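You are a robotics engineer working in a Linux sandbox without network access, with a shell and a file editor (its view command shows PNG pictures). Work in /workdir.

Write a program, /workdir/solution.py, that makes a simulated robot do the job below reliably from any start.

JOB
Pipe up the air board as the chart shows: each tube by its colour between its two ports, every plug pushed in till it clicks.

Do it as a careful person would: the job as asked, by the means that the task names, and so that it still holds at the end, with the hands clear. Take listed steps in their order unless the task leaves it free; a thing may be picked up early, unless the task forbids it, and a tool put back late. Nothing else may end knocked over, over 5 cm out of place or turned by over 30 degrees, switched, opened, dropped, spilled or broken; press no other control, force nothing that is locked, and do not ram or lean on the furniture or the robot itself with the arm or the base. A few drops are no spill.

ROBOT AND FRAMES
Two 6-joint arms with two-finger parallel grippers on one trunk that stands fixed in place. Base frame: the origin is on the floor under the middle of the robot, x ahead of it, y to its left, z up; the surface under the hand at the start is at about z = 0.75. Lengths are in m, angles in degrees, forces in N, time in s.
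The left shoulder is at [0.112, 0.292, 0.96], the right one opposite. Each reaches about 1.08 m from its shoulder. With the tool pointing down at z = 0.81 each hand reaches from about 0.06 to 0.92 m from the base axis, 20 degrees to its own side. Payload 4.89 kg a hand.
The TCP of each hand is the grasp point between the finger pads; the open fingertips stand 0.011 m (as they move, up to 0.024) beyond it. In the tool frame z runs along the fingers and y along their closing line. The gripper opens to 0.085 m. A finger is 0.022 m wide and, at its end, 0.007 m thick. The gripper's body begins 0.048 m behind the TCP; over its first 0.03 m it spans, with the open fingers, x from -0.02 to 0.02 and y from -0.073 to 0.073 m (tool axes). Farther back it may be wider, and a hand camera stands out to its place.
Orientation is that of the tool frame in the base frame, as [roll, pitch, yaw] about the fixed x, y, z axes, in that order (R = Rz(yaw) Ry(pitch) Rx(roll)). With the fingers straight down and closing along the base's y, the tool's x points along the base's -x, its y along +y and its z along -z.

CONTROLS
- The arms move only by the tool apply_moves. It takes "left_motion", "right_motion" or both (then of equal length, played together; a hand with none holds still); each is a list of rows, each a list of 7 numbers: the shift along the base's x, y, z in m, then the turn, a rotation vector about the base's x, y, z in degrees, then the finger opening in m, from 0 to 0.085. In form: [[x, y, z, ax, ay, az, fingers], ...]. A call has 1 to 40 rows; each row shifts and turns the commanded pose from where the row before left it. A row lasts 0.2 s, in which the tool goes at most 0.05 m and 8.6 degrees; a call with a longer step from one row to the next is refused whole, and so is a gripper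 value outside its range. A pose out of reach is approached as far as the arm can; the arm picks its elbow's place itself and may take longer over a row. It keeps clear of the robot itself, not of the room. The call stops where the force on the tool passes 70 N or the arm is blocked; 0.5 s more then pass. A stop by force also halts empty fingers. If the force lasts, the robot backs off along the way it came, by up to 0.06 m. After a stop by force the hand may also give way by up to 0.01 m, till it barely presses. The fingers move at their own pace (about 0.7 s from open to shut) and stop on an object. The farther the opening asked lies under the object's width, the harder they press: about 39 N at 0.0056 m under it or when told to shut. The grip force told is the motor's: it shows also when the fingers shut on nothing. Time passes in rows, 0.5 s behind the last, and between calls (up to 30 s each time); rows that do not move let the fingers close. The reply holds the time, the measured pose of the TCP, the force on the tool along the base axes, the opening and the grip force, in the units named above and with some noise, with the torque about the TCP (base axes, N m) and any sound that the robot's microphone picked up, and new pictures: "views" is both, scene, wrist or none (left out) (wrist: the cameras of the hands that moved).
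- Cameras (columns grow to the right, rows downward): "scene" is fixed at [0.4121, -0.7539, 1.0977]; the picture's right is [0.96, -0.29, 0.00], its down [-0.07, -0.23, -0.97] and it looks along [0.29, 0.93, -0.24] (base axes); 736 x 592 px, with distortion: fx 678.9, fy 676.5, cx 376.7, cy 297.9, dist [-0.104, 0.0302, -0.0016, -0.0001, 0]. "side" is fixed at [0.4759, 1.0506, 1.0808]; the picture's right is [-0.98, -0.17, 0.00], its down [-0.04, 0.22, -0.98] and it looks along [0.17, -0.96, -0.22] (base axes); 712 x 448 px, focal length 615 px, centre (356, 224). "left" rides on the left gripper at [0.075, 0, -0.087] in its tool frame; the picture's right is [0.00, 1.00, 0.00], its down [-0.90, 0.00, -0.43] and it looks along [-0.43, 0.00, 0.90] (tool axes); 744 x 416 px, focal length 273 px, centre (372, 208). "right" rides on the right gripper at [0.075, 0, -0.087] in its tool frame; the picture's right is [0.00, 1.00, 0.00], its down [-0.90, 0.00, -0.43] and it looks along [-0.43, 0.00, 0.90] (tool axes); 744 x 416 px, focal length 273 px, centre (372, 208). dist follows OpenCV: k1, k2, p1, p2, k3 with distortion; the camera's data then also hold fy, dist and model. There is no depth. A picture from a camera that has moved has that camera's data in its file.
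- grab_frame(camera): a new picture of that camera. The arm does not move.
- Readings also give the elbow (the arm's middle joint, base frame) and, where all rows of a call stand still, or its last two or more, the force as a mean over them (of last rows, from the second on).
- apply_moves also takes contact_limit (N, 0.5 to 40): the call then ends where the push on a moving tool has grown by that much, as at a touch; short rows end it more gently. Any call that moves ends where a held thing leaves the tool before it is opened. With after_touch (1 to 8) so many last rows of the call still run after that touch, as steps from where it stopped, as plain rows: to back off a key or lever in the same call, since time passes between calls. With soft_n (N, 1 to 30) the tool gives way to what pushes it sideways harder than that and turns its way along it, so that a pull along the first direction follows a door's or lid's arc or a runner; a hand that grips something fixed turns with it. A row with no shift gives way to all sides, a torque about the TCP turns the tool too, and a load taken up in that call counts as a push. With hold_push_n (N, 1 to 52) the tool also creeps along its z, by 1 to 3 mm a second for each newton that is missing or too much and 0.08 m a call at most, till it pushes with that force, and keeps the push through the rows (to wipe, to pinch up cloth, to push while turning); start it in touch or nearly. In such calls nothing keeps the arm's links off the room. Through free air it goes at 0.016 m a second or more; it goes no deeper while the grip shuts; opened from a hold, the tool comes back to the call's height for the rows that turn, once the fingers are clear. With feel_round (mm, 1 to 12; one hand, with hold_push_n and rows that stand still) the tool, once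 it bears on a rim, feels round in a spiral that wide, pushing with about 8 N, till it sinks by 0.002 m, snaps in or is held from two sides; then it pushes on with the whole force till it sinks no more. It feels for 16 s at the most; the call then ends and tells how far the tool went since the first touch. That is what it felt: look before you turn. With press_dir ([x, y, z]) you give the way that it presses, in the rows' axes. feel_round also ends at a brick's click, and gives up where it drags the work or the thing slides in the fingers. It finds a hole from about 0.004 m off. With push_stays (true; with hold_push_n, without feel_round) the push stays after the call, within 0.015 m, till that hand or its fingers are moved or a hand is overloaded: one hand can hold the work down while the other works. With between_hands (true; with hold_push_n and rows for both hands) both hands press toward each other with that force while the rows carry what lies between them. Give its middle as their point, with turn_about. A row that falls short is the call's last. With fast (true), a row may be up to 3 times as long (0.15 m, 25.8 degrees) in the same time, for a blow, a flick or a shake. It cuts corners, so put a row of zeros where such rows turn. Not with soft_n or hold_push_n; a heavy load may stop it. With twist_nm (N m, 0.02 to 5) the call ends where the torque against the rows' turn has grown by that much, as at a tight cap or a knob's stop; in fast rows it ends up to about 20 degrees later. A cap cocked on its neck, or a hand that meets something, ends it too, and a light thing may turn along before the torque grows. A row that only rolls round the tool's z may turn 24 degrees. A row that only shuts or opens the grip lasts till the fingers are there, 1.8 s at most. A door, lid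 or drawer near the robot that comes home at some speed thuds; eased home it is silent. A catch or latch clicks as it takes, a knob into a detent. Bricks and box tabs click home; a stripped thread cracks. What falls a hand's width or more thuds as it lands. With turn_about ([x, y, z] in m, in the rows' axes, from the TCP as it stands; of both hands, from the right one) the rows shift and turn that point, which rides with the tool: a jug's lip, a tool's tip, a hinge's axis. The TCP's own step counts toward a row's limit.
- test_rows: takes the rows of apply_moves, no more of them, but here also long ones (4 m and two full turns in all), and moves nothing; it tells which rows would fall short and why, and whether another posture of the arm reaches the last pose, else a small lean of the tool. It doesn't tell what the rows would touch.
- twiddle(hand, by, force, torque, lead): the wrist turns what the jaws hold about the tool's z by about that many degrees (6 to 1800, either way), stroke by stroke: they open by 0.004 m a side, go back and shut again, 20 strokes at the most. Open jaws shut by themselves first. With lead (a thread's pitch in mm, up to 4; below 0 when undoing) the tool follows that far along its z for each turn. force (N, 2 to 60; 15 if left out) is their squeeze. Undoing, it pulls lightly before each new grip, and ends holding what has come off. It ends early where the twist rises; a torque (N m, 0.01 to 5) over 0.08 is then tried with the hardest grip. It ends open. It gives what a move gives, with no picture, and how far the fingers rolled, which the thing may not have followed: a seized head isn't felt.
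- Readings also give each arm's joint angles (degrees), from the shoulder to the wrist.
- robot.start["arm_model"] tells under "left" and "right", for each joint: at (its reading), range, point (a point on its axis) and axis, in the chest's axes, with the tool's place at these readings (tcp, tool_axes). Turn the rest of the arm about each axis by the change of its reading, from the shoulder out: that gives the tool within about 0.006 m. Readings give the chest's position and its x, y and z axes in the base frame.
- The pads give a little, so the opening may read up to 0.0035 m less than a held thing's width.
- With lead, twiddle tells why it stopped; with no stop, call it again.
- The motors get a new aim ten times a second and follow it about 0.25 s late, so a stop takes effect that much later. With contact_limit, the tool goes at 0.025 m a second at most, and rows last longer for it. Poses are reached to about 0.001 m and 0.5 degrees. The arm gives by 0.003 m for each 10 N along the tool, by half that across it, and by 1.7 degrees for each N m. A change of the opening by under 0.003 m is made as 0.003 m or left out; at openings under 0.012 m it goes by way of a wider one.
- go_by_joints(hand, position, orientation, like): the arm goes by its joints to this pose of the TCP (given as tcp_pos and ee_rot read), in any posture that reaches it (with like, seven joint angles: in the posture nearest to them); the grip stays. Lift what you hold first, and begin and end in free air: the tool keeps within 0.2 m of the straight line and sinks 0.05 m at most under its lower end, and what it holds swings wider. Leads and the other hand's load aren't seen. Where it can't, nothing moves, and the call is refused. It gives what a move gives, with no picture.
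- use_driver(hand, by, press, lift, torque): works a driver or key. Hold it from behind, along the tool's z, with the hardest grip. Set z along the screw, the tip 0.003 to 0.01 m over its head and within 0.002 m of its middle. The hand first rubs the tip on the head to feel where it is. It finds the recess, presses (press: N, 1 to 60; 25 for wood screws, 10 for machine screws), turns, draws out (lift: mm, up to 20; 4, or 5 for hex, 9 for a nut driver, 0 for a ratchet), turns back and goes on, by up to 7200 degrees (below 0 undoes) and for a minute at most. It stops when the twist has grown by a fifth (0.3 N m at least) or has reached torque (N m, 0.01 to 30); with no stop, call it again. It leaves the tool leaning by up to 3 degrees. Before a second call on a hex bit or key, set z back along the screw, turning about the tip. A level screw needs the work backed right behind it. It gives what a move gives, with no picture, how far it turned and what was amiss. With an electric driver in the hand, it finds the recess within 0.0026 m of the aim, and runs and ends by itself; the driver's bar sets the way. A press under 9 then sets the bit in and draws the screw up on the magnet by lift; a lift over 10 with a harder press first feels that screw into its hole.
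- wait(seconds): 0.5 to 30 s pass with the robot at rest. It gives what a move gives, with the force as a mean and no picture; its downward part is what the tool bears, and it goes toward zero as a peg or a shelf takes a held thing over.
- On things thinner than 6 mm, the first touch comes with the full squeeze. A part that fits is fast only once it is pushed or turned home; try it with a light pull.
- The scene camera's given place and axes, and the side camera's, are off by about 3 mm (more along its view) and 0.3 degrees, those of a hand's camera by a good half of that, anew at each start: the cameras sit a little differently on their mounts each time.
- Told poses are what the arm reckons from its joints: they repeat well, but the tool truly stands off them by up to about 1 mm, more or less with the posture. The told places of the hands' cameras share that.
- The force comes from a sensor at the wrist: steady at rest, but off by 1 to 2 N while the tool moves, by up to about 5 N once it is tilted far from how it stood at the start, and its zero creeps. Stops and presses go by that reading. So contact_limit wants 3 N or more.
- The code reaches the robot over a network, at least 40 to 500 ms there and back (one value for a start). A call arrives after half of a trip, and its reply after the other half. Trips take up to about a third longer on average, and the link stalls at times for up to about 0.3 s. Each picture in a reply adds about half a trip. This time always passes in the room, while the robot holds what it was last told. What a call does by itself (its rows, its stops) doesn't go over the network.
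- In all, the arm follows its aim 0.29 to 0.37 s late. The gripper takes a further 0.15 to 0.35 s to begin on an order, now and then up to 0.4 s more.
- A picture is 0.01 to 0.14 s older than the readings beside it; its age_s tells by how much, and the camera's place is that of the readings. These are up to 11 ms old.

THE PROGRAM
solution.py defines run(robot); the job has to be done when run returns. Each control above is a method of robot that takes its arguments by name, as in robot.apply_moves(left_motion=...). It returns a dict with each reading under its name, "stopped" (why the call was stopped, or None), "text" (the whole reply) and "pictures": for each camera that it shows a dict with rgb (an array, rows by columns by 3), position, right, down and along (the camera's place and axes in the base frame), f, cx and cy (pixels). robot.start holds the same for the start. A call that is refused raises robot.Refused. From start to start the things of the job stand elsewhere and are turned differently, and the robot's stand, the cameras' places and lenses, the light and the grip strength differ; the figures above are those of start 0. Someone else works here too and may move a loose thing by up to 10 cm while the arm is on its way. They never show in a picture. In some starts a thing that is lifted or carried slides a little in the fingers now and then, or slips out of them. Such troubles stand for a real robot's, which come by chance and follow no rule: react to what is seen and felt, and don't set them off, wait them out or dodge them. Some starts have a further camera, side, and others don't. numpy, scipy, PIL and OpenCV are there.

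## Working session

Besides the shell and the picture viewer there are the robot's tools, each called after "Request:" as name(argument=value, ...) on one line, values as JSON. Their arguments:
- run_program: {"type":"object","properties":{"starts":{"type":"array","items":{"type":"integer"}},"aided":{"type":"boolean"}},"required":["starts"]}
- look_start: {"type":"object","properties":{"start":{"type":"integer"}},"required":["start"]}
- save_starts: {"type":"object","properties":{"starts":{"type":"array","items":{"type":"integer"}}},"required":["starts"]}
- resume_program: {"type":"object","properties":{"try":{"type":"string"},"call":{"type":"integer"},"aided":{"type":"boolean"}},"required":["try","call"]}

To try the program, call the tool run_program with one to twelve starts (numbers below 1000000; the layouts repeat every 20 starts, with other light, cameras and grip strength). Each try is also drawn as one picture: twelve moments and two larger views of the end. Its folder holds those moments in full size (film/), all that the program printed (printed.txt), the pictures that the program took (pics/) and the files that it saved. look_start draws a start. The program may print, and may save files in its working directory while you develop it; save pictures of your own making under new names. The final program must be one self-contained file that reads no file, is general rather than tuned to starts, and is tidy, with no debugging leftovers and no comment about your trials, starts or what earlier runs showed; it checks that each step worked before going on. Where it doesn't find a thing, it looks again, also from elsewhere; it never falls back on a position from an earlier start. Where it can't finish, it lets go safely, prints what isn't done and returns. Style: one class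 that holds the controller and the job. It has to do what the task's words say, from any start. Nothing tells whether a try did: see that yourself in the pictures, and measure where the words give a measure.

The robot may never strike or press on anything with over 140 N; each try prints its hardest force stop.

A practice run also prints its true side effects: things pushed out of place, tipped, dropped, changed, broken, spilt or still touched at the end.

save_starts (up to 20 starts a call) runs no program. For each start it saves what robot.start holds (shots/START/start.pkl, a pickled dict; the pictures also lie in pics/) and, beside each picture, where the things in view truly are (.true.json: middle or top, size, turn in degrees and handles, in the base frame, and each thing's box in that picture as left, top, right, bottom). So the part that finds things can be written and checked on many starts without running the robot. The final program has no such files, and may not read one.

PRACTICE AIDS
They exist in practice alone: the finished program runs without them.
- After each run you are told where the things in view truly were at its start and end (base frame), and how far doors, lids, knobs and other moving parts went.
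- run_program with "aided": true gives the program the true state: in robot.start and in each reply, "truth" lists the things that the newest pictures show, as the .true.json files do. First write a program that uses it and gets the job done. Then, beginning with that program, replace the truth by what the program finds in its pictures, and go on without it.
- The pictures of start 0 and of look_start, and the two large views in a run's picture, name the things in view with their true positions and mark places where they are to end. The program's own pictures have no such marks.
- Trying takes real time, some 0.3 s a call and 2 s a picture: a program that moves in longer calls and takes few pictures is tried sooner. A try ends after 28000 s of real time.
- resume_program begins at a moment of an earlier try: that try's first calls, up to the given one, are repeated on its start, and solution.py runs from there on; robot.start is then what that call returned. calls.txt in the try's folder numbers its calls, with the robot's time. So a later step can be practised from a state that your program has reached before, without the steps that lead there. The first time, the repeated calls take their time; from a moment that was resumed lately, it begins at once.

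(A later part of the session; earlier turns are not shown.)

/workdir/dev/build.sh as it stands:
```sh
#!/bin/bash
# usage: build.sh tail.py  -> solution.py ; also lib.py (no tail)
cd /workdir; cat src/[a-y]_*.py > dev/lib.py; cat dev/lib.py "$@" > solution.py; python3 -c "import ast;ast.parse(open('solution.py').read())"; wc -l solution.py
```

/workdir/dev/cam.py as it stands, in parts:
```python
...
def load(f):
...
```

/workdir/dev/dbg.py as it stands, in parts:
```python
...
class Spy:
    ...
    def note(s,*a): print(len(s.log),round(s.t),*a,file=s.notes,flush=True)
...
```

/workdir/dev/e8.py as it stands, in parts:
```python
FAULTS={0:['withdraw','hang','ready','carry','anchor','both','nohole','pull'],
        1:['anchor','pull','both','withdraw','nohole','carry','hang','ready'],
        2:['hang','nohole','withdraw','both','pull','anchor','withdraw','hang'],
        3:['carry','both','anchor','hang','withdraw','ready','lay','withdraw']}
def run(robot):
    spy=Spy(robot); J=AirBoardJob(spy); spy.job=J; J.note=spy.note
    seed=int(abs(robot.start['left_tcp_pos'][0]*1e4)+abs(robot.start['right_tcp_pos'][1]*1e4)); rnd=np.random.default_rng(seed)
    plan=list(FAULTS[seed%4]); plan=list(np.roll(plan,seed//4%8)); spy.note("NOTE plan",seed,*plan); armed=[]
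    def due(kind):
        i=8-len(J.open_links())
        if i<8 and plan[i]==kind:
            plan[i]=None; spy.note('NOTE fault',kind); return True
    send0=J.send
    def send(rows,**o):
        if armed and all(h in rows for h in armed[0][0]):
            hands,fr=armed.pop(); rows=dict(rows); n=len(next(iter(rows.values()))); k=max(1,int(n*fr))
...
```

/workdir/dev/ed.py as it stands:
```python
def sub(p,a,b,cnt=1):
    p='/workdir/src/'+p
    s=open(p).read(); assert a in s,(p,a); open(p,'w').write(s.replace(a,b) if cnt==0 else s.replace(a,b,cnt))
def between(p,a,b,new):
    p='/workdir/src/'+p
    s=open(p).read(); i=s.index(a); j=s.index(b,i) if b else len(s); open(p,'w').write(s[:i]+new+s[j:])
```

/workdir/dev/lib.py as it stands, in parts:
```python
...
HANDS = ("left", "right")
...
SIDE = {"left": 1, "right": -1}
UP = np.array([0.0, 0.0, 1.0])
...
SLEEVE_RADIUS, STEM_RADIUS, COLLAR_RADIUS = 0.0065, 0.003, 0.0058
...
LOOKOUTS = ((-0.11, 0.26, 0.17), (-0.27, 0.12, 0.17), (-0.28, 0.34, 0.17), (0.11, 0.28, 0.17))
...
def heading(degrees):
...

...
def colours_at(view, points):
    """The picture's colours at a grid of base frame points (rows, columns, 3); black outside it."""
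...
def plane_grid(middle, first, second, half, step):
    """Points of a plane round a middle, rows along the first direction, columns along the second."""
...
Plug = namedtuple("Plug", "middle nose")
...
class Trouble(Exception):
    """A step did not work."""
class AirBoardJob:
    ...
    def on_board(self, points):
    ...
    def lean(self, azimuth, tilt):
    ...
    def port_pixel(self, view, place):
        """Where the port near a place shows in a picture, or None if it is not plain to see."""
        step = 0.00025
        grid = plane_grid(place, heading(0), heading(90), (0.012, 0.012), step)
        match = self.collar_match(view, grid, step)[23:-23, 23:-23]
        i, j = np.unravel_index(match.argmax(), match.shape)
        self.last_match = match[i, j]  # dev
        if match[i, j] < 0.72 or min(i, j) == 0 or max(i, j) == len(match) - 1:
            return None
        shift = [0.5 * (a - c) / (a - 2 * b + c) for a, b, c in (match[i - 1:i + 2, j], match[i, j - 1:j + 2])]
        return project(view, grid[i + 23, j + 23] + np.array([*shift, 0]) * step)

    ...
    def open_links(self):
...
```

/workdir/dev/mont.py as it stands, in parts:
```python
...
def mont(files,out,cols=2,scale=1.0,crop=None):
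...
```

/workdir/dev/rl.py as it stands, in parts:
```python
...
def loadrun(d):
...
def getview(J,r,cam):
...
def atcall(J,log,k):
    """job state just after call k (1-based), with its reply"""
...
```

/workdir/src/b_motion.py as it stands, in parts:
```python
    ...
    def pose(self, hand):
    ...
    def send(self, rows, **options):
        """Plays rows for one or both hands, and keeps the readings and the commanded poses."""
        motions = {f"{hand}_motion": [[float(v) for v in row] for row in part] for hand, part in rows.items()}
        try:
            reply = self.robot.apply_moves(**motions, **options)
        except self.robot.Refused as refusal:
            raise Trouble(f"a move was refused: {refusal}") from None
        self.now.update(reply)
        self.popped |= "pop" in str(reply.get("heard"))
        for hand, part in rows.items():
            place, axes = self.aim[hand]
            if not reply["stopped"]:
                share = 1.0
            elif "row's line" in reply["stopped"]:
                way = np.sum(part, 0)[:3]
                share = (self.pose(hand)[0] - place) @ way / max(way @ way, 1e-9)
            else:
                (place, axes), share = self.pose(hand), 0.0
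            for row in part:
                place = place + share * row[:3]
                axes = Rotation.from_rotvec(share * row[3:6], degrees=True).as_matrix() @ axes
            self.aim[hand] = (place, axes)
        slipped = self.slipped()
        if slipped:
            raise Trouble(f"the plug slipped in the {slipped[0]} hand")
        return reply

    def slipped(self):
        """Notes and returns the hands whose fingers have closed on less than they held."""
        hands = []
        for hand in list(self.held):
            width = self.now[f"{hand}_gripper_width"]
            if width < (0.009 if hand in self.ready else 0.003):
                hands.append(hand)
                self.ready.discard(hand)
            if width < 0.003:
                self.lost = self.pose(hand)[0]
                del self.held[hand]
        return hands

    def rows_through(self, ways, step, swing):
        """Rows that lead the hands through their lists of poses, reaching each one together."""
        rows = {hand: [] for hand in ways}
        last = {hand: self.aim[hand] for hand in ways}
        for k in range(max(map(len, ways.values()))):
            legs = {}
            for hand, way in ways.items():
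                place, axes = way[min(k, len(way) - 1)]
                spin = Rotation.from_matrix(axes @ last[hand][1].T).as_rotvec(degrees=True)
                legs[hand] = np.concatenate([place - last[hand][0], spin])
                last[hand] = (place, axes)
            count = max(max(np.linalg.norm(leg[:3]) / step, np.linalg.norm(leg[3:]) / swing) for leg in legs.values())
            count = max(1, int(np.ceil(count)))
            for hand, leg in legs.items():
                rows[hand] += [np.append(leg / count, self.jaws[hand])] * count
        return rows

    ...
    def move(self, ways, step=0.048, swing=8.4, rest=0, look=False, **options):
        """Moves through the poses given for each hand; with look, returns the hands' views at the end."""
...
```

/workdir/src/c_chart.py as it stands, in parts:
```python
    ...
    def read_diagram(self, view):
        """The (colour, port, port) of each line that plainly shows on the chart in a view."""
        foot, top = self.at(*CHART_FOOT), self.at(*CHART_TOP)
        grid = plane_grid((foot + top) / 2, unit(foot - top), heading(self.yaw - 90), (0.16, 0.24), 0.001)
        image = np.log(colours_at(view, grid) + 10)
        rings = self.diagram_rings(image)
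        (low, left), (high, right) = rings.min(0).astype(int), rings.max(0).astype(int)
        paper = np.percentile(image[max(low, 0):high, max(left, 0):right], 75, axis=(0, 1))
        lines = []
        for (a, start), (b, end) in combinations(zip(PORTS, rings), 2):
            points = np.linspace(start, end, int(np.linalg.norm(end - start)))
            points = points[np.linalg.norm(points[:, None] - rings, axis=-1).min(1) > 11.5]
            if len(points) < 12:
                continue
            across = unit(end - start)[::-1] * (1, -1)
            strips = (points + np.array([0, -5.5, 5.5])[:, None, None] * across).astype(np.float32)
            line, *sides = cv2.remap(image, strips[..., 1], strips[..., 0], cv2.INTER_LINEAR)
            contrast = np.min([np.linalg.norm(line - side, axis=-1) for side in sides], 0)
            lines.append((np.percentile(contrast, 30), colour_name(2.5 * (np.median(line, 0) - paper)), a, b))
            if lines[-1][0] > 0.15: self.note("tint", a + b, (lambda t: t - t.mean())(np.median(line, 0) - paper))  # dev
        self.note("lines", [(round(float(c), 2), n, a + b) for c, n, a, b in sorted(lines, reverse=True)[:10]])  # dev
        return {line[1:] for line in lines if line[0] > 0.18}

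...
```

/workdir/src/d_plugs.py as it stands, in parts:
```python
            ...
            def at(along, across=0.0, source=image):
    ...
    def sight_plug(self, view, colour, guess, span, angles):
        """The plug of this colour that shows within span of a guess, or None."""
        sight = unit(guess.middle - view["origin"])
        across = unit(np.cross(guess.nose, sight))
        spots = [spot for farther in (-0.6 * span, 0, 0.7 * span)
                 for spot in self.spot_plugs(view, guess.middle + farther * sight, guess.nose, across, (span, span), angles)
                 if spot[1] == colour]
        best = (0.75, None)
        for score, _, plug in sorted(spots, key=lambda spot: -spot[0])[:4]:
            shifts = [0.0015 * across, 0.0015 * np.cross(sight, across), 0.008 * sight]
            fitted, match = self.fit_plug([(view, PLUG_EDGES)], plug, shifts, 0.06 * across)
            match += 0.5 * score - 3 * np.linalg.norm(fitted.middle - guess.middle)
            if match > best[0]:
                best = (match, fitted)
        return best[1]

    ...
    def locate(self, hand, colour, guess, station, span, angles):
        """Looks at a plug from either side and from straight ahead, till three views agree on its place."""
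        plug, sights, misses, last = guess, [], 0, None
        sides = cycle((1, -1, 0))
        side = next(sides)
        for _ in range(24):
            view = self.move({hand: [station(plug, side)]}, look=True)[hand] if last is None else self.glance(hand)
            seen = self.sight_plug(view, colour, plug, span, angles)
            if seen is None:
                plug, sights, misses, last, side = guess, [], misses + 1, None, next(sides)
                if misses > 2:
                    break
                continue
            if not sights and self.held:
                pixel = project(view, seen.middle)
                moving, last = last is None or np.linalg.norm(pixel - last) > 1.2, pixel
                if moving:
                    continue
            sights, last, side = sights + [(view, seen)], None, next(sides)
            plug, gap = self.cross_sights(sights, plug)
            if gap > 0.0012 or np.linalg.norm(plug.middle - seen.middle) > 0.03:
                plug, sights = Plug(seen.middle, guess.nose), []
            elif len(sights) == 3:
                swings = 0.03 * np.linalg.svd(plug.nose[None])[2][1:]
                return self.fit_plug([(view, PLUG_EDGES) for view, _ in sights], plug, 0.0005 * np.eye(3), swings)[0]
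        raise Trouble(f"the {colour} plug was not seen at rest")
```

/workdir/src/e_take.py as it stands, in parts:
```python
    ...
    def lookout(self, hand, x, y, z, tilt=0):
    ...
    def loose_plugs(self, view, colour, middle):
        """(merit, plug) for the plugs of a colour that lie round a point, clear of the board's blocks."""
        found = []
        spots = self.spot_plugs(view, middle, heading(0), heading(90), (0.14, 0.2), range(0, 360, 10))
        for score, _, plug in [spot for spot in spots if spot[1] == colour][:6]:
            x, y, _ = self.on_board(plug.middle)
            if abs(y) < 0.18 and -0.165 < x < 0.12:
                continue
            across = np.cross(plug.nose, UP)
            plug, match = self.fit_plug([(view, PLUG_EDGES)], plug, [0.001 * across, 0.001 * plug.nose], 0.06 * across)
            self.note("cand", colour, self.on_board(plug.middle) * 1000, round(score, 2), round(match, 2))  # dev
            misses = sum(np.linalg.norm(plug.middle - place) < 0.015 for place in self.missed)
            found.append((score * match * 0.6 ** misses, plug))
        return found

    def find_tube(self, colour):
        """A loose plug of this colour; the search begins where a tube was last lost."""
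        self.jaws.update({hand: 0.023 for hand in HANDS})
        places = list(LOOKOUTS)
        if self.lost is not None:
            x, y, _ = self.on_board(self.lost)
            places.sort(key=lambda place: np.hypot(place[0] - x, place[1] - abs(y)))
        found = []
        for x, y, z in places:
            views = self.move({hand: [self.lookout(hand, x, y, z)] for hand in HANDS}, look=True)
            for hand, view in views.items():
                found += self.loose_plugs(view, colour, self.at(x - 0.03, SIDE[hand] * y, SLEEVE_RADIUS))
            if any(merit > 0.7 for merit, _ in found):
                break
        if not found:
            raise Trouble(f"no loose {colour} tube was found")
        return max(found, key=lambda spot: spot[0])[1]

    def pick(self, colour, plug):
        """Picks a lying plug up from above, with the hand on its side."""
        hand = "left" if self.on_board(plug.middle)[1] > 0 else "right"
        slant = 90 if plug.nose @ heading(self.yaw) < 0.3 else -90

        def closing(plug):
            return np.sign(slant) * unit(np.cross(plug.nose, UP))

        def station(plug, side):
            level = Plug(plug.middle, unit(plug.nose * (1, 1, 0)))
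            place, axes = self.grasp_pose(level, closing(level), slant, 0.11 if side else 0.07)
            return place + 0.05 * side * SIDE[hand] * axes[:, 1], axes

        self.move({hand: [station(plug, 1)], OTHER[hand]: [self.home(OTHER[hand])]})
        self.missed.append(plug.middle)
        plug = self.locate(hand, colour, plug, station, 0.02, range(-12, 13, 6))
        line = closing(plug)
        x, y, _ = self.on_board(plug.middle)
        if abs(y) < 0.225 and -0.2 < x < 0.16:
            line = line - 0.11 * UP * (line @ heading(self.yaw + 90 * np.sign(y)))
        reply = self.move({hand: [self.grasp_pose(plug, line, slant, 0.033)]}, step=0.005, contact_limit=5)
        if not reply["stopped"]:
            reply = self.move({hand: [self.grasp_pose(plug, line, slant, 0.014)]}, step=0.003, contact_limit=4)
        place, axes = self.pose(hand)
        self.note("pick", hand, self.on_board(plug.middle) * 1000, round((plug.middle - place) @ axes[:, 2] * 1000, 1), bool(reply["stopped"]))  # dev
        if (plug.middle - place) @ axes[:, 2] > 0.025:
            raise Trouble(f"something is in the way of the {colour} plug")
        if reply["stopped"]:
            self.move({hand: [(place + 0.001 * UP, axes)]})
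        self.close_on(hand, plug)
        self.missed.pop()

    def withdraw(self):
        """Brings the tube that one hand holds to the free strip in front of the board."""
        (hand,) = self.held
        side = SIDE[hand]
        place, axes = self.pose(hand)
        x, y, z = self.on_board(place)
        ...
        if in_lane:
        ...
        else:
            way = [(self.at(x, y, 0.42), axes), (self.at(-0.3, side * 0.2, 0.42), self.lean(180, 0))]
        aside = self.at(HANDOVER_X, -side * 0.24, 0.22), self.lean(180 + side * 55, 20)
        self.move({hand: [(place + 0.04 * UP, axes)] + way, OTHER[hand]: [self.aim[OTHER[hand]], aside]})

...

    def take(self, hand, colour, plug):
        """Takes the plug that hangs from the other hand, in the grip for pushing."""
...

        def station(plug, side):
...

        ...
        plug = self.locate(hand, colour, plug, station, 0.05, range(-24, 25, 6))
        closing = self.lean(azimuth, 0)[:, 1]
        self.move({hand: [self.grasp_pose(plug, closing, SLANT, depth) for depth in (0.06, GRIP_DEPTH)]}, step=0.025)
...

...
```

View /workdir/v/a.png

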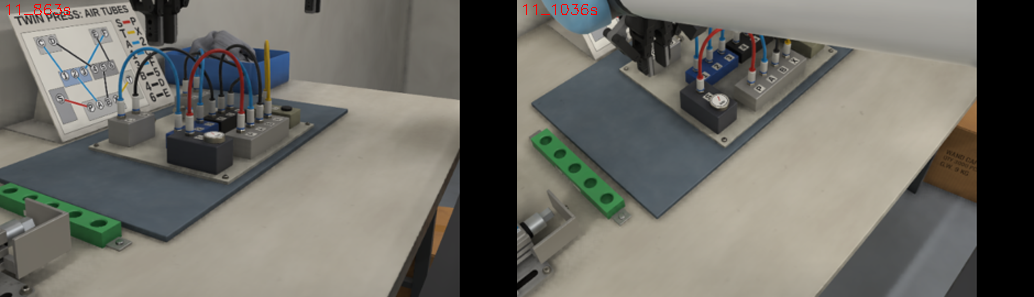

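```bash
cd /workdir/dev && python3 - <<'E'
from ed import *
sub('c_chart.py','line[0] > 0.18','line[0] > 0.13')
p='b_motion.py'
between(p,'    def slipped(','    def rows_through','''    def slipped(self):
        """Notes and returns the hands whose fingers have closed on less than a plug's sleeve."""
        hands = [hand for hand in self.held if self.now[f"{hand}_gripper_width"] < 0.009]
        for hand in hands:
            self.lost = self.pose(hand)[0]
            self.ready.discard(hand)
            del self.held[hand]
        return hands

''')
sub(p,'f"the plug slipped in the {slipped[0]} hand"','f"the plug slipped out of the {slipped[0]} hand"')
p='d_plugs.py'
sub(p,'match += 0.5 * score - 3 * np.linalg.norm(fitted.middle - guess.middle)','match += 0.5 * score - 0.15 * np.linalg.norm(fitted.middle - guess.middle) / max(span, 0.05)')
sub(p,'''till three views agree on its place."""''','''till three views agree on its place; or None."""''')
sub(p,'''        raise Trouble(f"the {colour} plug was not seen at rest")
''','''        return None
''')
p='e_take.py'
between(p,'    def find_tube(','    def pick(','''    def find_tube(self, colour):
        """A loose plug of this colour: the plainest, or the nearest to where a tube was lost."""
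        self.jaws.update({hand: 0.023 for hand in HANDS})
        places = list(LOOKOUTS)
        if self.lost is not None:
            x, y, _ = self.on_board(self.lost)
            places.sort(key=lambda place: np.hypot(place[0] - x, place[1] - abs(y)))
        found = []
        for x, y, z in places:
            views = self.move({hand: [self.lookout(hand, x, y, z)] for hand in HANDS}, look=True)
            for hand, view in views.items():
                found += self.loose_plugs(view, colour, self.at(x - 0.03, SIDE[hand] * y, SLEEVE_RADIUS))
            plain = [plug for merit, plug in found if merit > 0.38]
            if plain and self.lost is not None:
                return min(plain, key=lambda plug: np.linalg.norm((plug.middle - self.lost)[:2]))
            if any(merit > 0.7 for merit, _ in found):
                break
        if not found:
            raise Trouble(f"no loose {colour} tube was found")
        return max(found, key=lambda spot: spot[0])[1]

''')
sub(p,'0.6 ** misses','0.5 ** misses')
sub(p,'''        line = closing(plug)
''','''        if plug is None or abs(self.on_board(plug.middle)[2]) > 0.03 or abs(plug.nose[2]) > 0.5:
            raise Trouble(f"no {colour} plug lies where one seemed to be")
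        line = closing(plug)
''')
sub(p,'> 0.025:','> 0.0225:')
between(p,'    def take(','        closing = self.lean(azimuth, 0)','''    def take(self, hand, colour, guess):
        """Takes the plug that hangs from the other hand, in the grip for pushing."""
        azimuth = 180 - SIDE[hand] * 90

        def station(plug, side, tilt=20, distance=0.09):
            axes = self.lean(azimuth - SIDE[hand] * side * 35, tilt)
            return plug.middle - distance * axes[:, 2], axes

        self.jaws[hand] = 0.04
        plug = self.locate(hand, colour, guess, station, 0.05, range(-24, 25, 6))
        higher = Plug(guess.middle + 0.04 * UP, guess.nose)
        for side in (0, 1, -1):
            if plug is None:
                # A tube that has been bent hangs off to some side.
                view = self.move({hand: [station(higher, side, 40, 0.2)]}, look=True)[hand]
                seen = self.sight_plug(view, colour, higher, 0.13, range(-70, 71, 10))
                self.note("NOTE wide", seen and self.on_board(seen.middle) * 1000, seen and seen.nose)  # dev
                plug = seen and self.locate(hand, colour, seen, station, 0.05, range(-48, 49, 8))
        if plug is None:
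            raise Trouble(f"the hanging {colour} plug was not seen at rest")
''')
E
sed -n '/def locate/,$p' ../src/d_plugs.py; python3 pv.py 011_start21 0.5 3 486 487 489 490 ; cp ../v/a.png ../v/b.png;  python3 pv.py 011_start22 520-532 | cut -c1-100
```

```text
    def locate(self, hand, colour, guess, station, span, angles):
        """Looks at a plug from either side and from straight ahead, till three views agree on its place; or None."""
        plug, sights, misses, last = guess, [], 0, None
        sides = cycle((1, -1, 0))
        side = next(sides)
        for _ in range(24):
            view = self.move({hand: [station(plug, side)]}, look=True)[hand] if last is None else self.glance(hand)
            seen = self.sight_plug(view, colour, plug, span, angles)
            if seen is None:
                plug, sights, misses, last, side = guess, [], misses + 1, None, next(sides)
                if misses > 2:
                    break
                continue
            if not sights and self.held:
                pixel = project(view, seen.middle)
                moving, last = last is None or np.linalg.norm(pixel - last) > 1.2, pixel
                if moving:
                    continue
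            sights, last, side = sights + [(view, seen)], None, next(sides)
            plug, gap = self.cross_sights(sights, plug)
            if gap > 0.0012 or np.linalg.norm(plug.middle - seen.middle) > 0.03:
                plug, sights = Plug(seen.middle, guess.nose), []
            elif len(sights) == 3:
                swings = 0.03 * np.linalg.svd(plug.nose[None])[2][1:]
                return self.fit_plug([(view, PLUG_EDGES) for view, _ in sights], plug, 0.0005 * np.eye(3), swings)[0]
        return None
520 apply 1112.7 l11 [-272   89  219] w11.8 F0  
521 apply 1115.6 r11 [-252  -97  163] w40.0 F2 right  
522 apply 1118.9 r11 [-287  -97  164] w40.0 F2 right  
523 apply 1120.5 r2 [-287  -97  164] w40.0 F2 right  
524 apply 1123.0 r7 [-267 -125  229] w40.0 F3 right  
525 apply 1125.6 r7 [-206  -90  234] w40.0 F2 right  
526 apply 1128.9 r11 [-288  -97  163] w40.0 F3 right  
527 apply 1130.4 r2 [-288  -97  163] w40.0 F3 right  
528 apply 1132.9 r7 [-255  -96  205] w40.0 F3 right  
529 apply 1135.5 r7 [-202  -87  227] w40.0 F3 right  
530 wait 1138.5  
531 apply 1142.3 r15 [-110 -259  239] w40.0 F1  
532 apply 1146.8 l19 [-301  200  419] w11.8 F0 r19 [-270 -238  219] w40.0 F3  
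```

View /workdir/v/b.png

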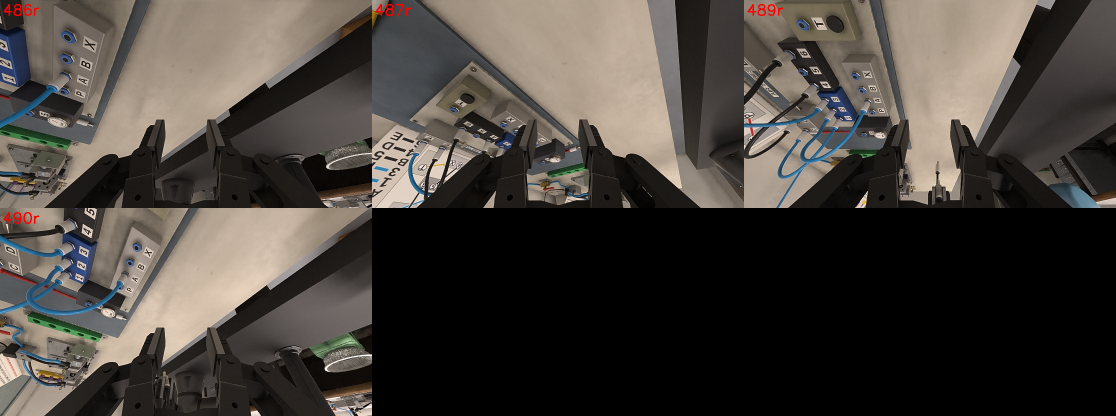

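```bash
cd /workdir && ls runs/011_start21/film runs/011_start22/film | tr '\n' ' '; python3 dev/mont.py 2 0.8 runs/011_start21/film/0[89]_*.png runs/011_start22/film/0[89]_*.png
```

```text
runs/011_start21/film: 00_0s.png 01_47s.png 02_111s.png 03_176s.png 04_272s.png 05_418s.png 06_642s.png 07_793s.png 08_981s.png 09_1213s.png 10_1570s.png 11_1791s.png  runs/011_start22/film: 00_0s.png 01_47s.png 02_107s.png 03_181s.png 04_282s.png 05_437s.png 06_667s.png 07_823s.png 08_1014s.png 09_1251s.png 10_1626s.png 11_1884s.png 
```

View /workdir/v/a.png

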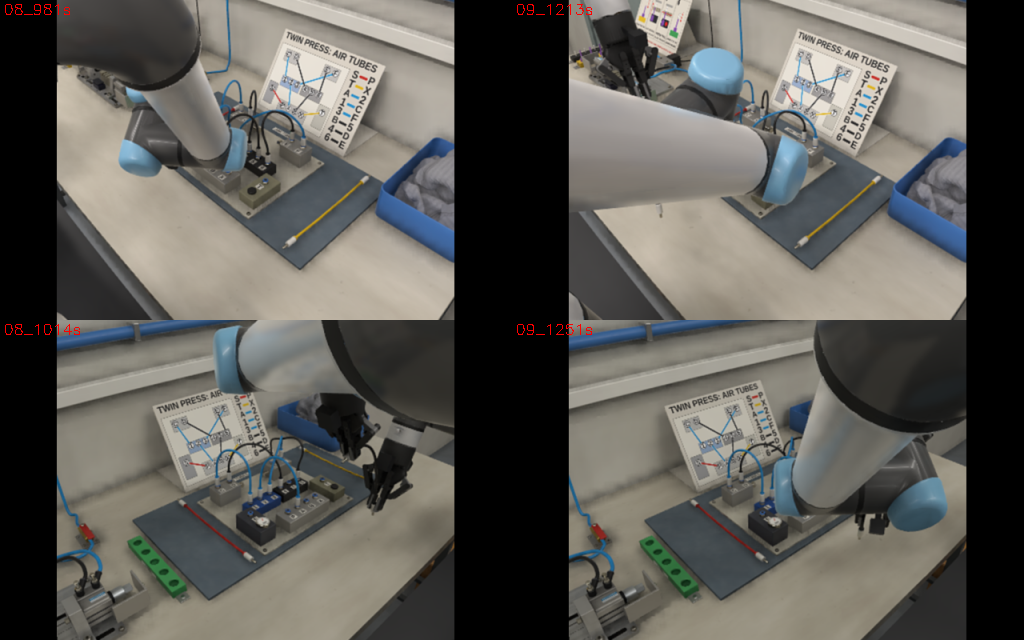

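```bash
cd /workdir/dev && python3 - <<'E'
from ed import *
p='e_take.py'
sub(p,'''            way = [(self.at(x, y, 0.42), axes), (self.at(-0.3, side * 0.2, 0.42), self.lean(180, 0))]
''','''            # With the plug level, its tube hangs down clear of the hand.
            tilt = -60 if abs(self.held[hand].nose[2]) > 0.5 else 0
            way = [(self.at(x, y, 0.42), axes), (self.at(-0.3, side * 0.2, 0.42), self.lean(180, tilt))]
''')
s=open('e8.py').read()
a=s.index('FAULTS='); b=s.index('def run')
s=s[:a]+'''TESTS=[(('B5','anchor'),('PS','hang'),('XT','anchor')),
       (('A2','pull'),('B5','pull'),('PS','anchor')),
       (('4D','anchor'),('3F','withdraw'),('A2','anchor')),
       (('6E','both'),('1C','carry'),('XT','lay')),
       (('4D','withdraw'),('6E','hang'),('PS','withdraw')),
       (('3F','pull'),('B5','carry'),('XT','both'))]
'''+s[b:]
a=s.index('    plan=list(FAULTS'); b=s.index('    def due')
s=s[:a]+'''    test=TESTS[PICK.get(seed,seed%len(TESTS))]; plan=[f for _,f in test]; spy.note('NOTE plan',seed,test); armed=[]
    rc=J.read_chart; J.read_chart=lambda: {l for l in rc() if ''.join(l[1:]) in [n for n,_ in test]}
    w=spy.wait
    def wait(**k):
        r=w(**k); J.view('scene'); return r
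    spy.wait=wait
    globals()['TROUBLES_ALLOWED']=9
'''+s[b:]
s=s.replace("i=8-len(J.open_links())\n        if i<8 and","i=len(plan)-len(J.open_links())\n        if i<len(plan) and")
import pickle
PICK={}
for n,k in enumerate([0,1,2,3,4,5]):
    st=pickle.load(open(f'../shots/{k}/start.pkl','rb'))
    PICK[int(abs(st['left_tcp_pos'][0]*1e4)+abs(st['right_tcp_pos'][1]*1e4))]=n
print(PICK)
open('e9.py','w').write(f'PICK={PICK}\n'+s)
E
cd ..; dev/build.sh dev/dbg.py dev/e9.py
```

```text
{7147: 0, 6896: 1, 7770: 2, 8140: 3, 8548: 4, 8865: 5}
1100 solution.py
```

Request:
run_program(starts=[0,1,2,3,4,5], aided=true)

```text
start 0: the program ran to its end; ended at 1985 s after 829 calls; force stops 1, the hardest at 70 N; side effects: none; picture: runs/012_start0/film.png
truly, at the start (base frame, m): red air tube middle [0.725, 0.313, 0.763]; red tube plug middle [0.579, 0.313, 0.765], turned -90.0 degrees; red tube plug middle [0.871, 0.313, 0.765], turned -90.0 degrees; yellow air tube middle [0.725, -0.173, 0.763]; yellow tube plug middle [0.579, -0.173, 0.765], turned -90.0 degrees; yellow tube plug middle [0.871, -0.173, 0.765], turned -90.0 degrees; blue air tube middle [0.725, -0.093, 0.763]; blue tube plug middle [0.579, -0.093, 0.765], turned -90.0 degrees; blue tube plug middle [0.871, -0.093, 0.765], turned -90.0 degrees; blue air tube middle [0.725, 0.393, 0.763]; blue tube plug middle [0.579, 0.393, 0.765], turned -90.0 degrees; blue tube plug middle [0.871, 0.393, 0.765], turned -90.0 degrees; blue air tube middle [0.725, 0.433, 0.763]; blue tube plug middle [0.579, 0.433, 0.765], turned -90.0 degrees; blue tube plug middle [0.871, 0.433, 0.765], turned -90.0 degrees; black air tube middle [0.725, -0.133, 0.763]
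truly, at the end (base frame, m): red air tube middle [0.725, 0.313, 0.763]; red tube plug middle [0.579, 0.313, 0.765], turned -90.0 degrees; red tube plug middle [0.87, 0.313, 0.765], turned -90.0 degrees; yellow air tube middle [0.725, -0.173, 0.763]; yellow tube plug middle [0.579, -0.173, 0.765], turned -90.0 degrees; yellow tube plug middle [0.87, -0.173, 0.765], turned -90.0 degrees; blue air tube middle [0.725, -0.093, 0.763]; blue tube plug middle [0.579, -0.093, 0.765], turned -90.0 degrees; blue tube plug middle [0.87, -0.093, 0.765], turned -90.0 degrees; blue air tube middle [0.725, 0.393, 0.763]; blue tube plug middle [0.579, 0.393, 0.765], turned -90.0 degrees; blue tube plug middle [0.87, 0.393, 0.765], turned -90.0 degrees; blue air tube middle [0.725, 0.433, 0.763]; blue tube plug middle [0.579, 0.433, 0.765], turned -90.0 degrees; blue tube plug middle [0.87, 0.433, 0.765], turned -90.0 degrees; black air tube middle [0.47, 0.074, 0.758]
the plug slipped out of the right hand
a move was stopped: stopped in row 7 (right hand): the force on the tool passed its limit at 70 N (the readings are from after the stop); the commanded pose is now the measured one
the plug slipped out of the right hand
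the hanging black plug was not seen at rest
the hanging black plug was not seen at rest
the hanging black plug was not seen at rest
the hanging black plug was not seen at rest
the hanging black plug was not seen at rest
the hanging black plug was not seen at rest
too many steps failed
not done: black B-5, red P-S, yellow X-T

start 1: the program ran to its end; ended at 1086 s after 475 calls; force stops 0; side effects: none; picture: runs/012_start1/film.png
truly, at the start (base frame, m): red air tube middle [0.625, 0.213, 0.763]; red tube plug middle [0.479, 0.213, 0.765], turned -90.0 degrees; red tube plug middle [0.771, 0.213, 0.765], turned -90.0 degrees; yellow air tube middle [0.625, -0.273, 0.763]; yellow tube plug middle [0.479, -0.273, 0.765], turned -90.0 degrees; yellow tube plug middle [0.771, -0.273, 0.765], turned -90.0 degrees; blue air tube middle [0.625, -0.193, 0.763]; blue tube plug middle [0.479, -0.193, 0.765], turned -90.0 degrees; blue tube plug middle [0.771, -0.193, 0.765], turned -90.0 degrees; blue air tube middle [0.625, 0.293, 0.763]; blue tube plug middle [0.479, 0.293, 0.765], turned -90.0 degrees; blue tube plug middle [0.771, 0.293, 0.765], turned -90.0 degrees; blue air tube middle [0.625, 0.333, 0.763]; blue tube plug middle [0.479, 0.333, 0.765], turned -90.0 degrees; blue tube plug middle [0.771, 0.333, 0.765], turned -90.0 degrees; black air tube middle [0.625, -0.233, 0.763]
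truly, at the end (base frame, m): red air tube middle [0.625, 0.213, 0.763]; red tube plug middle [0.479, 0.213, 0.765], turned -90.0 degrees; red tube plug middle [0.771, 0.213, 0.765], turned -90.0 degrees; yellow air tube middle [0.625, -0.273, 0.763]; yellow tube plug middle [0.479, -0.273, 0.765], turned -90.0 degrees; yellow tube plug middle [0.771, -0.273, 0.765], turned -90.0 degrees; blue air tube middle [0.625, -0.193, 0.763]; blue tube plug middle [0.479, -0.193, 0.765], turned -90.0 degrees; blue tube plug middle [0.771, -0.193, 0.765], turned -90.0 degrees; blue air tube middle [0.345, 0.041, 0.755]; blue tube plug middle [0.348, 0.177, 0.756], turned 155.0 degrees; blue tube plug middle [0.422, -0.064, 0.756], turned 65.0 degrees; blue air tube middle [0.625, 0.333, 0.763]; blue tube plug middle [0.479, 0.333, 0.765], turned -90.0 degrees; blue tube plug middle [0.77, 0.333, 0.765], turned -90.0 degrees; black air tube middle [0.625, -0.233, 0.763]
the plug has come out of port A
the hanging blue plug was not seen at rest
the hanging blue plug was not seen at rest
the hanging blue plug was not seen at rest
the hanging blue plug was not seen at rest
the hanging blue plug was not seen at rest
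the hanging blue plug was not seen at rest
the right hand fell short of its aim
the right hand fell short of its aim
the hanging blue plug was not seen at rest
too many steps failed
not done: blue A-2, black B-5, red P-S

start 2: the program ran to its end; ended at 779 s after 323 calls; force stops 0; side effects: none; picture: runs/012_start2/film.png
truly, at the start (base frame, m): red air tube middle [0.625, 0.163, 0.763]; red tube plug middle [0.479, 0.163, 0.765], turned -90.0 degrees; red tube plug middle [0.771, 0.163, 0.765], turned -90.0 degrees; yellow air tube middle [0.625, -0.323, 0.763]; yellow tube plug middle [0.479, -0.323, 0.765], turned -90.0 degrees; yellow tube plug middle [0.771, -0.323, 0.765], turned -90.0 degrees; blue air tube middle [0.625, -0.243, 0.763]; blue tube plug middle [0.479, -0.243, 0.765], turned -90.0 degrees; blue tube plug middle [0.771, -0.243, 0.765], turned -90.0 degrees; blue air tube middle [0.625, 0.243, 0.763]; blue tube plug middle [0.479, 0.243, 0.765], turned -90.0 degrees; blue tube plug middle [0.771, 0.243, 0.765], turned -90.0 degrees; blue air tube middle [0.625, 0.283, 0.763]; blue tube plug middle [0.479, 0.283, 0.765], turned -90.0 degrees; blue tube plug middle [0.771, 0.283, 0.765], turned -90.0 degrees; black air tube middle [0.625, -0.283, 0.763]
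truly, at the end (base frame, m): red air tube middle [0.625, 0.163, 0.763]; red tube plug middle [0.48, 0.163, 0.765], turned -90.0 degrees; red tube plug middle [0.771, 0.163, 0.765], turned -90.0 degrees; yellow air tube middle [0.625, -0.323, 0.763]; yellow tube plug middle [0.479, -0.323, 0.765], turned -90.0 degrees; yellow tube plug middle [0.77, -0.323, 0.765], turned -90.0 degrees; blue air tube middle [0.563, -0.008, 0.887]; blue tube plug middle [0.61, 0.015, 0.808], turned 64.0 degrees; blue tube plug middle [0.51, -0.023, 0.815], turned -23.0 degrees; blue air tube middle [0.457, 0.244, 0.761]; blue tube plug middle [0.312, 0.247, 0.756], turned -90.0 degrees; blue tube plug middle [0.603, 0.24, 0.765], turned -91.0 degrees; blue air tube middle [0.656, -0.088, 0.882]; blue tube plug middle [0.61, -0.019, 0.809], turned -70.0 degrees; blue tube plug middle [0.71, -0.16, 0.825], turned -157.0 degrees; black air tube middle [0.625, -0.283, 0.763]
the plug slipped out of the right hand
the plug slipped out of the left hand
the plug slipped out of the left hand
the hanging blue plug was not seen at rest
the hanging blue plug was not seen at rest
every tube is in

start 3: the program ran to its end; ended at 546 s after 271 calls; force stops 0; side effects: none; picture: runs/012_start3/film.png
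truly, at the start (base frame, m): red air tube middle [0.675, 0.263, 0.763]; red tube plug middle [0.529, 0.263, 0.765], turned -90.0 degrees; red tube plug middle [0.821, 0.263, 0.765], turned -90.0 degrees; yellow air tube middle [0.675, -0.223, 0.763]; yellow tube plug middle [0.529, -0.223, 0.765], turned -90.0 degrees; yellow tube plug middle [0.821, -0.223, 0.765], turned -90.0 degrees; blue air tube middle [0.675, -0.143, 0.763]; blue tube plug middle [0.529, -0.143, 0.765], turned -90.0 degrees; blue tube plug middle [0.821, -0.143, 0.765], turned -90.0 degrees; blue air tube middle [0.675, 0.343, 0.763]; blue tube plug middle [0.529, 0.343, 0.765], turned -90.0 degrees; blue tube plug middle [0.821, 0.343, 0.765], turned -90.0 degrees; blue air tube middle [0.675, 0.383, 0.763]; blue tube plug middle [0.529, 0.383, 0.765], turned -90.0 degrees; blue tube plug middle [0.821, 0.383, 0.765], turned -90.0 degrees; black air tube middle [0.675, -0.183, 0.763]
truly, at the end (base frame, m): red air tube middle [0.675, 0.263, 0.763]; red tube plug middle [0.53, 0.263, 0.765], turned -90.0 degrees; red tube plug middle [0.821, 0.263, 0.765], turned -90.0 degrees; yellow air tube middle [0.584, -0.033, 0.889]; yellow tube plug middle [0.605, -0.075, 0.81], turned 23.0 degrees; yellow tube plug middle [0.56, 0.009, 0.816], turned 112.0 degrees; blue air tube middle [0.707, 0.16, 0.892]; blue tube plug middle [0.66, 0.149, 0.808], turned -89.0 degrees; blue tube plug middle [0.76, 0.18, 0.825], turned 25.0 degrees; blue air tube middle [0.675, 0.343, 0.763]; blue tube plug middle [0.53, 0.343, 0.765], turned -90.0 degrees; blue tube plug middle [0.821, 0.343, 0.765], turned -90.0 degrees; blue air tube middle [0.675, 0.383, 0.763]; blue tube plug middle [0.53, 0.383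, 0.765], turned -90.0 degrees; blue tube plug middle [0.821, 0.383, 0.765], turned -90.0 degrees; black air tube middle [0.675, -0.183, 0.763]
the plug slipped out of the right hand
the plug slipped out of the right hand
laid
every tube is in

start 4: the program ran to its end; ended at 734 s after 350 calls; force stops 0; side effects: none; picture: runs/012_start4/film.png
truly, at the start (base frame, m): red air tube middle [0.625, 0.213, 0.763]; red tube plug middle [0.479, 0.213, 0.765], turned -90.0 degrees; red tube plug middle [0.771, 0.213, 0.765], turned -90.0 degrees; yellow air tube middle [0.625, -0.273, 0.763]; yellow tube plug middle [0.479, -0.273, 0.765], turned -90.0 degrees; yellow tube plug middle [0.771, -0.273, 0.765], turned -90.0 degrees; blue air tube middle [0.625, -0.193, 0.763]; blue tube plug middle [0.479, -0.193, 0.765], turned -90.0 degrees; blue tube plug middle [0.771, -0.193, 0.765], turned -90.0 degrees; blue air tube middle [0.625, 0.293, 0.763]; blue tube plug middle [0.479, 0.293, 0.765], turned -90.0 degrees; blue tube plug middle [0.771, 0.293, 0.765], turned -90.0 degrees; blue air tube middle [0.625, 0.333, 0.763]; blue tube plug middle [0.479, 0.333, 0.765], turned -90.0 degrees; blue tube plug middle [0.771, 0.333, 0.765], turned -90.0 degrees; black air tube middle [0.625, -0.233, 0.763]
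truly, at the end (base frame, m): red air tube middle [0.537, 0.099, 0.896]; red tube plug middle [0.555, 0.145, 0.825], turned -117.0 degrees; red tube plug middle [0.51, 0.061, 0.815], turned 70.0 degrees; yellow air tube middle [0.625, -0.273, 0.763]; yellow tube plug middle [0.48, -0.273, 0.765], turned -90.0 degrees; yellow tube plug middle [0.771, -0.273, 0.765], turned -90.0 degrees; blue air tube middle [0.625, -0.193, 0.763]; blue tube plug middle [0.48, -0.193, 0.765], turned -90.0 degrees; blue tube plug middle [0.771, -0.193, 0.765], turned -90.0 degrees; blue air tube middle [0.625, 0.293, 0.763]; blue tube plug middle [0.48, 0.293, 0.765], turned -90.0 degrees; blue tube plug middle [0.771, 0.293, 0.765], turned -90.0 degrees; blue air tube middle [0.625, 0.333, 0.763]; blue tube plug middle [0.48, 0.333, 0.765], turned -90.0 degrees; blue tube plug middle [0.771, 0.333, 0.765], turned -90.0 degrees; black air tube middle [0.527, -0.226, 0.762]
the plug slipped out of the right hand
the plug slipped out of the left hand
the left hand fell short of its aim
the plug slipped out of the left hand
something is in the way of the red plug
the left hand fell short of its aim
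something is in the way of the red plug
the plug has come out of port S
the plug has come out of port S
every tube is in

start 5: the program ran to its end; ended at 525 s after 258 calls; force stops 0; side effects: none; picture: runs/012_start5/film.png
truly, at the start (base frame, m): red air tube middle [0.625, 0.113, 0.763]; red tube plug middle [0.479, 0.113, 0.765], turned -90.0 degrees; red tube plug middle [0.771, 0.113, 0.765], turned -90.0 degrees; yellow air tube middle [0.625, -0.373, 0.763]; yellow tube plug middle [0.479, -0.373, 0.765], turned -90.0 degrees; yellow tube plug middle [0.771, -0.373, 0.765], turned -90.0 degrees; blue air tube middle [0.625, -0.293, 0.763]; blue tube plug middle [0.479, -0.293, 0.765], turned -90.0 degrees; blue tube plug middle [0.771, -0.293, 0.765], turned -90.0 degrees; blue air tube middle [0.625, 0.193, 0.763]; blue tube plug middle [0.479, 0.193, 0.765], turned -90.0 degrees; blue tube plug middle [0.771, 0.193, 0.765], turned -90.0 degrees; blue air tube middle [0.625, 0.233, 0.763]; blue tube plug middle [0.479, 0.233, 0.765], turned -90.0 degrees; blue tube plug middle [0.771, 0.233, 0.765], turned -90.0 degrees; black air tube middle [0.625, -0.333, 0.763]
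truly, at the end (base frame, m): red air tube middle [0.625, 0.113, 0.763]; red tube plug middle [0.479, 0.113, 0.765], turned -90.0 degrees; red tube plug middle [0.771, 0.113, 0.765], turned -90.0 degrees; yellow air tube middle [0.534, -0.183, 0.889]; yellow tube plug middle [0.555, -0.225, 0.81], turned 23.0 degrees; yellow tube plug middle [0.51, -0.141, 0.816], turned 112.0 degrees; blue air tube middle [0.66, -0.137, 0.882]; blue tube plug middle [0.71, -0.21, 0.824], turned 24.0 degrees; blue tube plug middle [0.61, -0.069, 0.809], turned 109.0 degrees; blue air tube middle [0.625, 0.193, 0.763]; blue tube plug middle [0.48, 0.193, 0.765], turned -90.0 degrees; blue tube plug middle [0.771, 0.193, 0.765], turned -90.0 degrees; blue air tube middle [0.625, 0.233, 0.763]; blue tube plug middle [0.48, 0.233, 0.765], turned -90.0 degrees; blue tube plug middle [0.771, 0.233, 0.765], turned -90.0 degrees; black air tube middle [0.625, -0.333, 0.763]
the plug has come out of port 3
the plug slipped out of the left hand
the plug slipped out of the left hand
every tube is in
```

```bash
cd /workdir; python3 dev/sn.py runs/012_start[024] | cut -c1-110 | awk '{k=$3 $4 $5 $6} k!=p {print} {p=k}' | head -90; cd dev; python3 pv.py 012_start0 44-54 | cut -c1-120
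```

```text
012_start0 t 1984 tubes 9 probes 1 pushes 1 snaps 1
     0 0 NOTE plan 7147 (('B5', 'anchor'), ('PS', 'hang'), ('XT', 'anchor'))
     43 99 NOTE fault anchor
     46 106 TROUBLE the plug slipped out of the right hand
     59 134 HEARD pop
     85 197 NOTE wide [-250.79  -50.15  228.21] [ 0.71 -0.17 -0.68]
     110 257 NOTE wide [-166.75  -26.64   69.23] [ 0.04 -0.22 -0.97]
     131 307 STOPPED stopped in row 7 (right hand): the force on the tool passed its limit at 70 N (the readin
     131 307 TROUBLE a move was stopped: stopped in row 7 (right hand): the force on the tool passed its limit
     161 379 HEARD thud, thud
     161 379 STOPPED stopped in row 1 (right hand): the held thing left the tool; the commanded pose is now th
     161 379 TROUBLE the plug slipped out of the right hand
     204 479 NOTE wide [-230.26  146.56  221.78] [-0.51  0.12 -0.85]
     229 540 NOTE wide [-273.86   79.65  133.07] [-0.18  0.25 -0.95]
     254 596 NOTE wide [-221.96   39.6   107.61] [ 0.09  0.19 -0.98]
     278 656 TROUBLE the hanging black plug was not seen at rest
     308 732 NOTE wide [-256.98   12.5    81.44] [-0.49  0.12 -0.86]
     333 789 NOTE wide [-237.78  165.6   170.94] [-0.81  0.53 -0.26]
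     358 843 NOTE wide [-266.4   102.41  149.69] [ 0.02  0.15 -0.99]
     382 898 TROUBLE the hanging black plug was not seen at rest
     412 971 NOTE wide [-250.08   -2.26   81.47] [-0.23  0.13 -0.96]
     437 1028 NOTE wide [-259.93   68.27  121.52] [-0.18  0.24 -0.95]
     462 1086 NOTE wide [-298.02  158.94  191.38] [ 0.58  0.46 -0.67]
     486 1145 TROUBLE the hanging black plug was not seen at rest
     516 1221 NOTE wide [-238.14    4.04   85.83] [-0.05  0.14 -0.99]
     541 1277 NOTE wide [-251.29   76.17  129.85] [-0.16  0.23 -0.96]
     566 1337 NOTE wide [-269.72  105.55  152.74] [ 0.06  0.18 -0.98]
     590 1393 TROUBLE the hanging black plug was not seen at rest
     637 1515 NOTE wide [-238.84   11.08   86.89] [-0.05  0.14 -0.99]
     662 1574 NOTE wide [-256.17   68.28  119.77] [-0.18  0.25 -0.95]
     687 1636 NOTE wide [-214.53   29.25  101.82] [ 0.    0.14 -0.99]
     711 1689 TROUBLE the hanging black plug was not seen at rest
     741 1769 NOTE wide [-240.79   -4.49   73.11] [-0.16  0.14 -0.98]
     766 1829 NOTE wide [-260.08   68.3   120.52] [-0.16  0.24 -0.96]
     791 1892 NOTE wide [-292.24  149.61  184.43] [ 0.8   0.55 -0.24]
     815 1953 TROUBLE the hanging black plug was not seen at rest
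     828 1984 END
012_start2 t 778 tubes 8 probes 8 pushes 8 snaps 8
     0 0 NOTE plan 7770 (('4D', 'anchor'), ('3F', 'withdraw'), ('A2', 'anchor'))
     42 104 NOTE fault anchor
     45 112 TROUBLE the plug slipped out of the right hand
     58 143 HEARD pop
     108 254 NOTE fault withdraw
     110 260 HEARD thud
     111 263 TROUBLE the plug slipped out of the left hand
     208 482 NOTE fault anchor
     211 490 TROUBLE the plug slipped out of the left hand
     224 521 HEARD pop
     229 536 NOTE wide [-141.75  124.99  200.58] [ 0.95  0.08 -0.3 ]
     235 552 NOTE wide None None
     236 555 NOTE wide [-221.37   -8.93  162.48] [-0.81 -0.39 -0.44]
     241 570 TROUBLE the hanging blue plug was not seen at rest
     250 597 NOTE wide [-141.52  123.89  199.48] [ 0.94  0.08 -0.33]
     255 611 NOTE wide None None
     256 614 NOTE wide [-220.44   -9.65  162.99] [-0.81 -0.39 -0.44]
     261 628 TROUBLE the hanging blue plug was not seen at rest
     322 778 END
012_start4 t 734 tubes 11 probes 10 pushes 10 snaps 10
     0 0 NOTE plan 8548 (('4D', 'withdraw'), ('6E', 'hang'), ('PS', 'withdraw'))
     15 34 NOTE fault withdraw
     17 38 HEARD thud
     18 41 TROUBLE the plug slipped out of the right hand
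     83 171 NOTE fault hang
     85 176 HEARD thud
     86 179 TROUBLE the plug slipped out of the left hand
     118 245 TROUBLE the left hand fell short of its aim
     164 342 NOTE fault withdraw
     166 348 HEARD thud
     167 351 TROUBLE the plug slipped out of the left hand
     183 381 TROUBLE something is in the way of the red plug
     186 386 TROUBLE the left hand fell short of its aim
     201 415 TROUBLE something is in the way of the red plug
     259 537 TROUBLE open S
     265 554 HEARD pop, pop
     303 633 TROUBLE open S
     309 651 HEARD pop, pop
     349 734 END
44 apply 99.9 r1 [-123  -17  142] w12.0 F0  
45 apply 102.7 r8 [-123  -17  142] w40.8 F1  
46 apply 105.7 r8 [-123  -17  142] w0.0 F1  
47 wait 108.4  
48 grab_ None scene  
49 apply 109.7 l1 [-110  260  240] w20.4 F0  
50 apply 111.1 r1 [-123  -17  142] w20.7 F1  
51 apply 112.9 r5 [-169  -17  240] w20.7 F0  
52 apply 114.9 r6 [-109 -260  240] w20.7 F1  
53 apply 116.9 l6 [  0 119 230] w20.4 F1 r6 [  -1 -120  230] w20.7 F1 right left  
54 apply 118.8 l4 [-111  260  240] w20.4 F0  
```

```bash
cd /workdir/dev && grep -h inspect ../runs/012_start4/notes.txt | cut -c1-110 | tail -4; python3 - <<'E'
import glob,numpy as np
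S=[]
for f in glob.glob('../runs/01[12]_start*/notes.txt'):
    for l in open(f):
        w=l.split()
        if w[2]=='inspect':
            for t in w[3:]:
                n,v=t.split(':'); v=[float(x) for x in v.split('/')]
                if '*' in n and n[0] in 'STPX': S.append((n,v,f[8:19],w[0]))
print(S)
from rl import *
J,log=loadrun('../runs/012_start4'); ims=[]
for k in (259,303):
    K,r=atcall(J,log,k)
    for c in HANDS:
        v=getview(K,r,c); g=plane_grid(K.ports['S'],heading(0),heading(90),(.04,.04),.0003); ims.append(colours_at(v,g)[:,:,::-1].astype(np.uint8))
mont(ims,'../v/a.png',4)
E
```

```text
207 424 inspect P:0.93/0.93 A:0.93/0.94 B:0.92/0.94 X:0.91/0.94 S:0.94/0.92 T:0.83/0.95 1:0.91/0.93 2:0.91/0.9
259 537 inspect P*:0.38/0.45 A:0.93/0.94 B:0.92/0.94 X:0.91/0.94 S*:0.75/0.44 T:0.84/0.95 1:0.92/0.93 2:0.91/0
303 633 inspect P*:0.57/0.41 A:0.49/0.94 B:0.91/0.94 X:0.91/0.94 S*:0.77/0.46 T:0.82/0.95 1:0.91/0.93 2:0.91/0
347 730 inspect P*:0.58/0.43 A:0.56/0.94 B:0.92/0.94 X:0.90/0.94 S*:0.67/0.44 T:0.84/0.94 1:0.91/0.93 2:0.90/0
[('P*', [0.38, 0.45], '012_start4/', '259'), ('S*', [0.75, 0.44], '012_start4/', '259'), ('P*', [0.57, 0.41], '012_start4/', '303'), ('S*', [0.77, 0.46], '012_start4/', '303'), ('P*', [0.58, 0.43], '012_start4/', '347'), ('S*', [0.67, 0.44], '012_start4/', '347'), ('X*', [0.41, 0.45], '012_start3/', '268'), ('T*', [0.42, 0.55], '012_start3/', '268'), ('X*', [0.44, 0.41], '012_start5/', '255'), ('T*', [0.44, 0.48], '012_start5/', '255')]
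```

View /workdir/v/a.png

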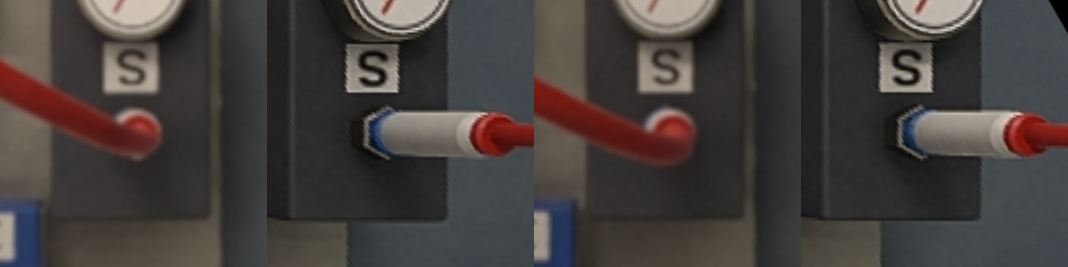

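```bash
cd /workdir/dev && python3 pv.py 012_start0 58-68 | cut -c1-110; python3 pv.py 012_start0 128-131 | cut -c1-110;  python3 pv.py 012_start0 0.5 3 62 63 85 110 133 308 309 311 312
```

```text
58 apply 129.7 l1 [-22 -53  70] w14.4 F10  
59 apply 134.3 l19 [-299  199  421] w12.0 F1 r19 [-270 -241  219] w20.7 F1 pop 
60 apply 137.7 l13 [-270   87  221] w12.0 F1  
61 apply 140.7 r11 [-252  -97  163] w39.9 F1 right  
62 apply 144.1 r11 [-287  -98  163] w39.9 F1 right  
63 apply 145.7 r2 [-287  -98  163] w39.9 F1 right  
64 apply 147.3 r2 [-287  -98  163] w39.9 F1 right  
65 apply 148.9 r2 [-287  -98  163] w39.9 F1 right  
66 apply 151.5 r7 [-242 -134  200] w39.9 F1 right  
67 apply 154.0 r7 [-182 -162  262] w39.9 F1 right  
68 apply 155.6 r2 [-183 -162  262] w39.9 F1 right  
128 apply 299.0 r2 [-183  -53  151] w39.9 F1 right  
129 apply 301.6 r7 [-179  -14  117] w39.9 F1 right  
130 apply 304.2 r7 [-157    0  107] w39.9 F0 right  
131 apply 307.0 r7 [-175   14   57] w39.9 F3  stopped in row 7 (right hand): the force on the tool passed 
```

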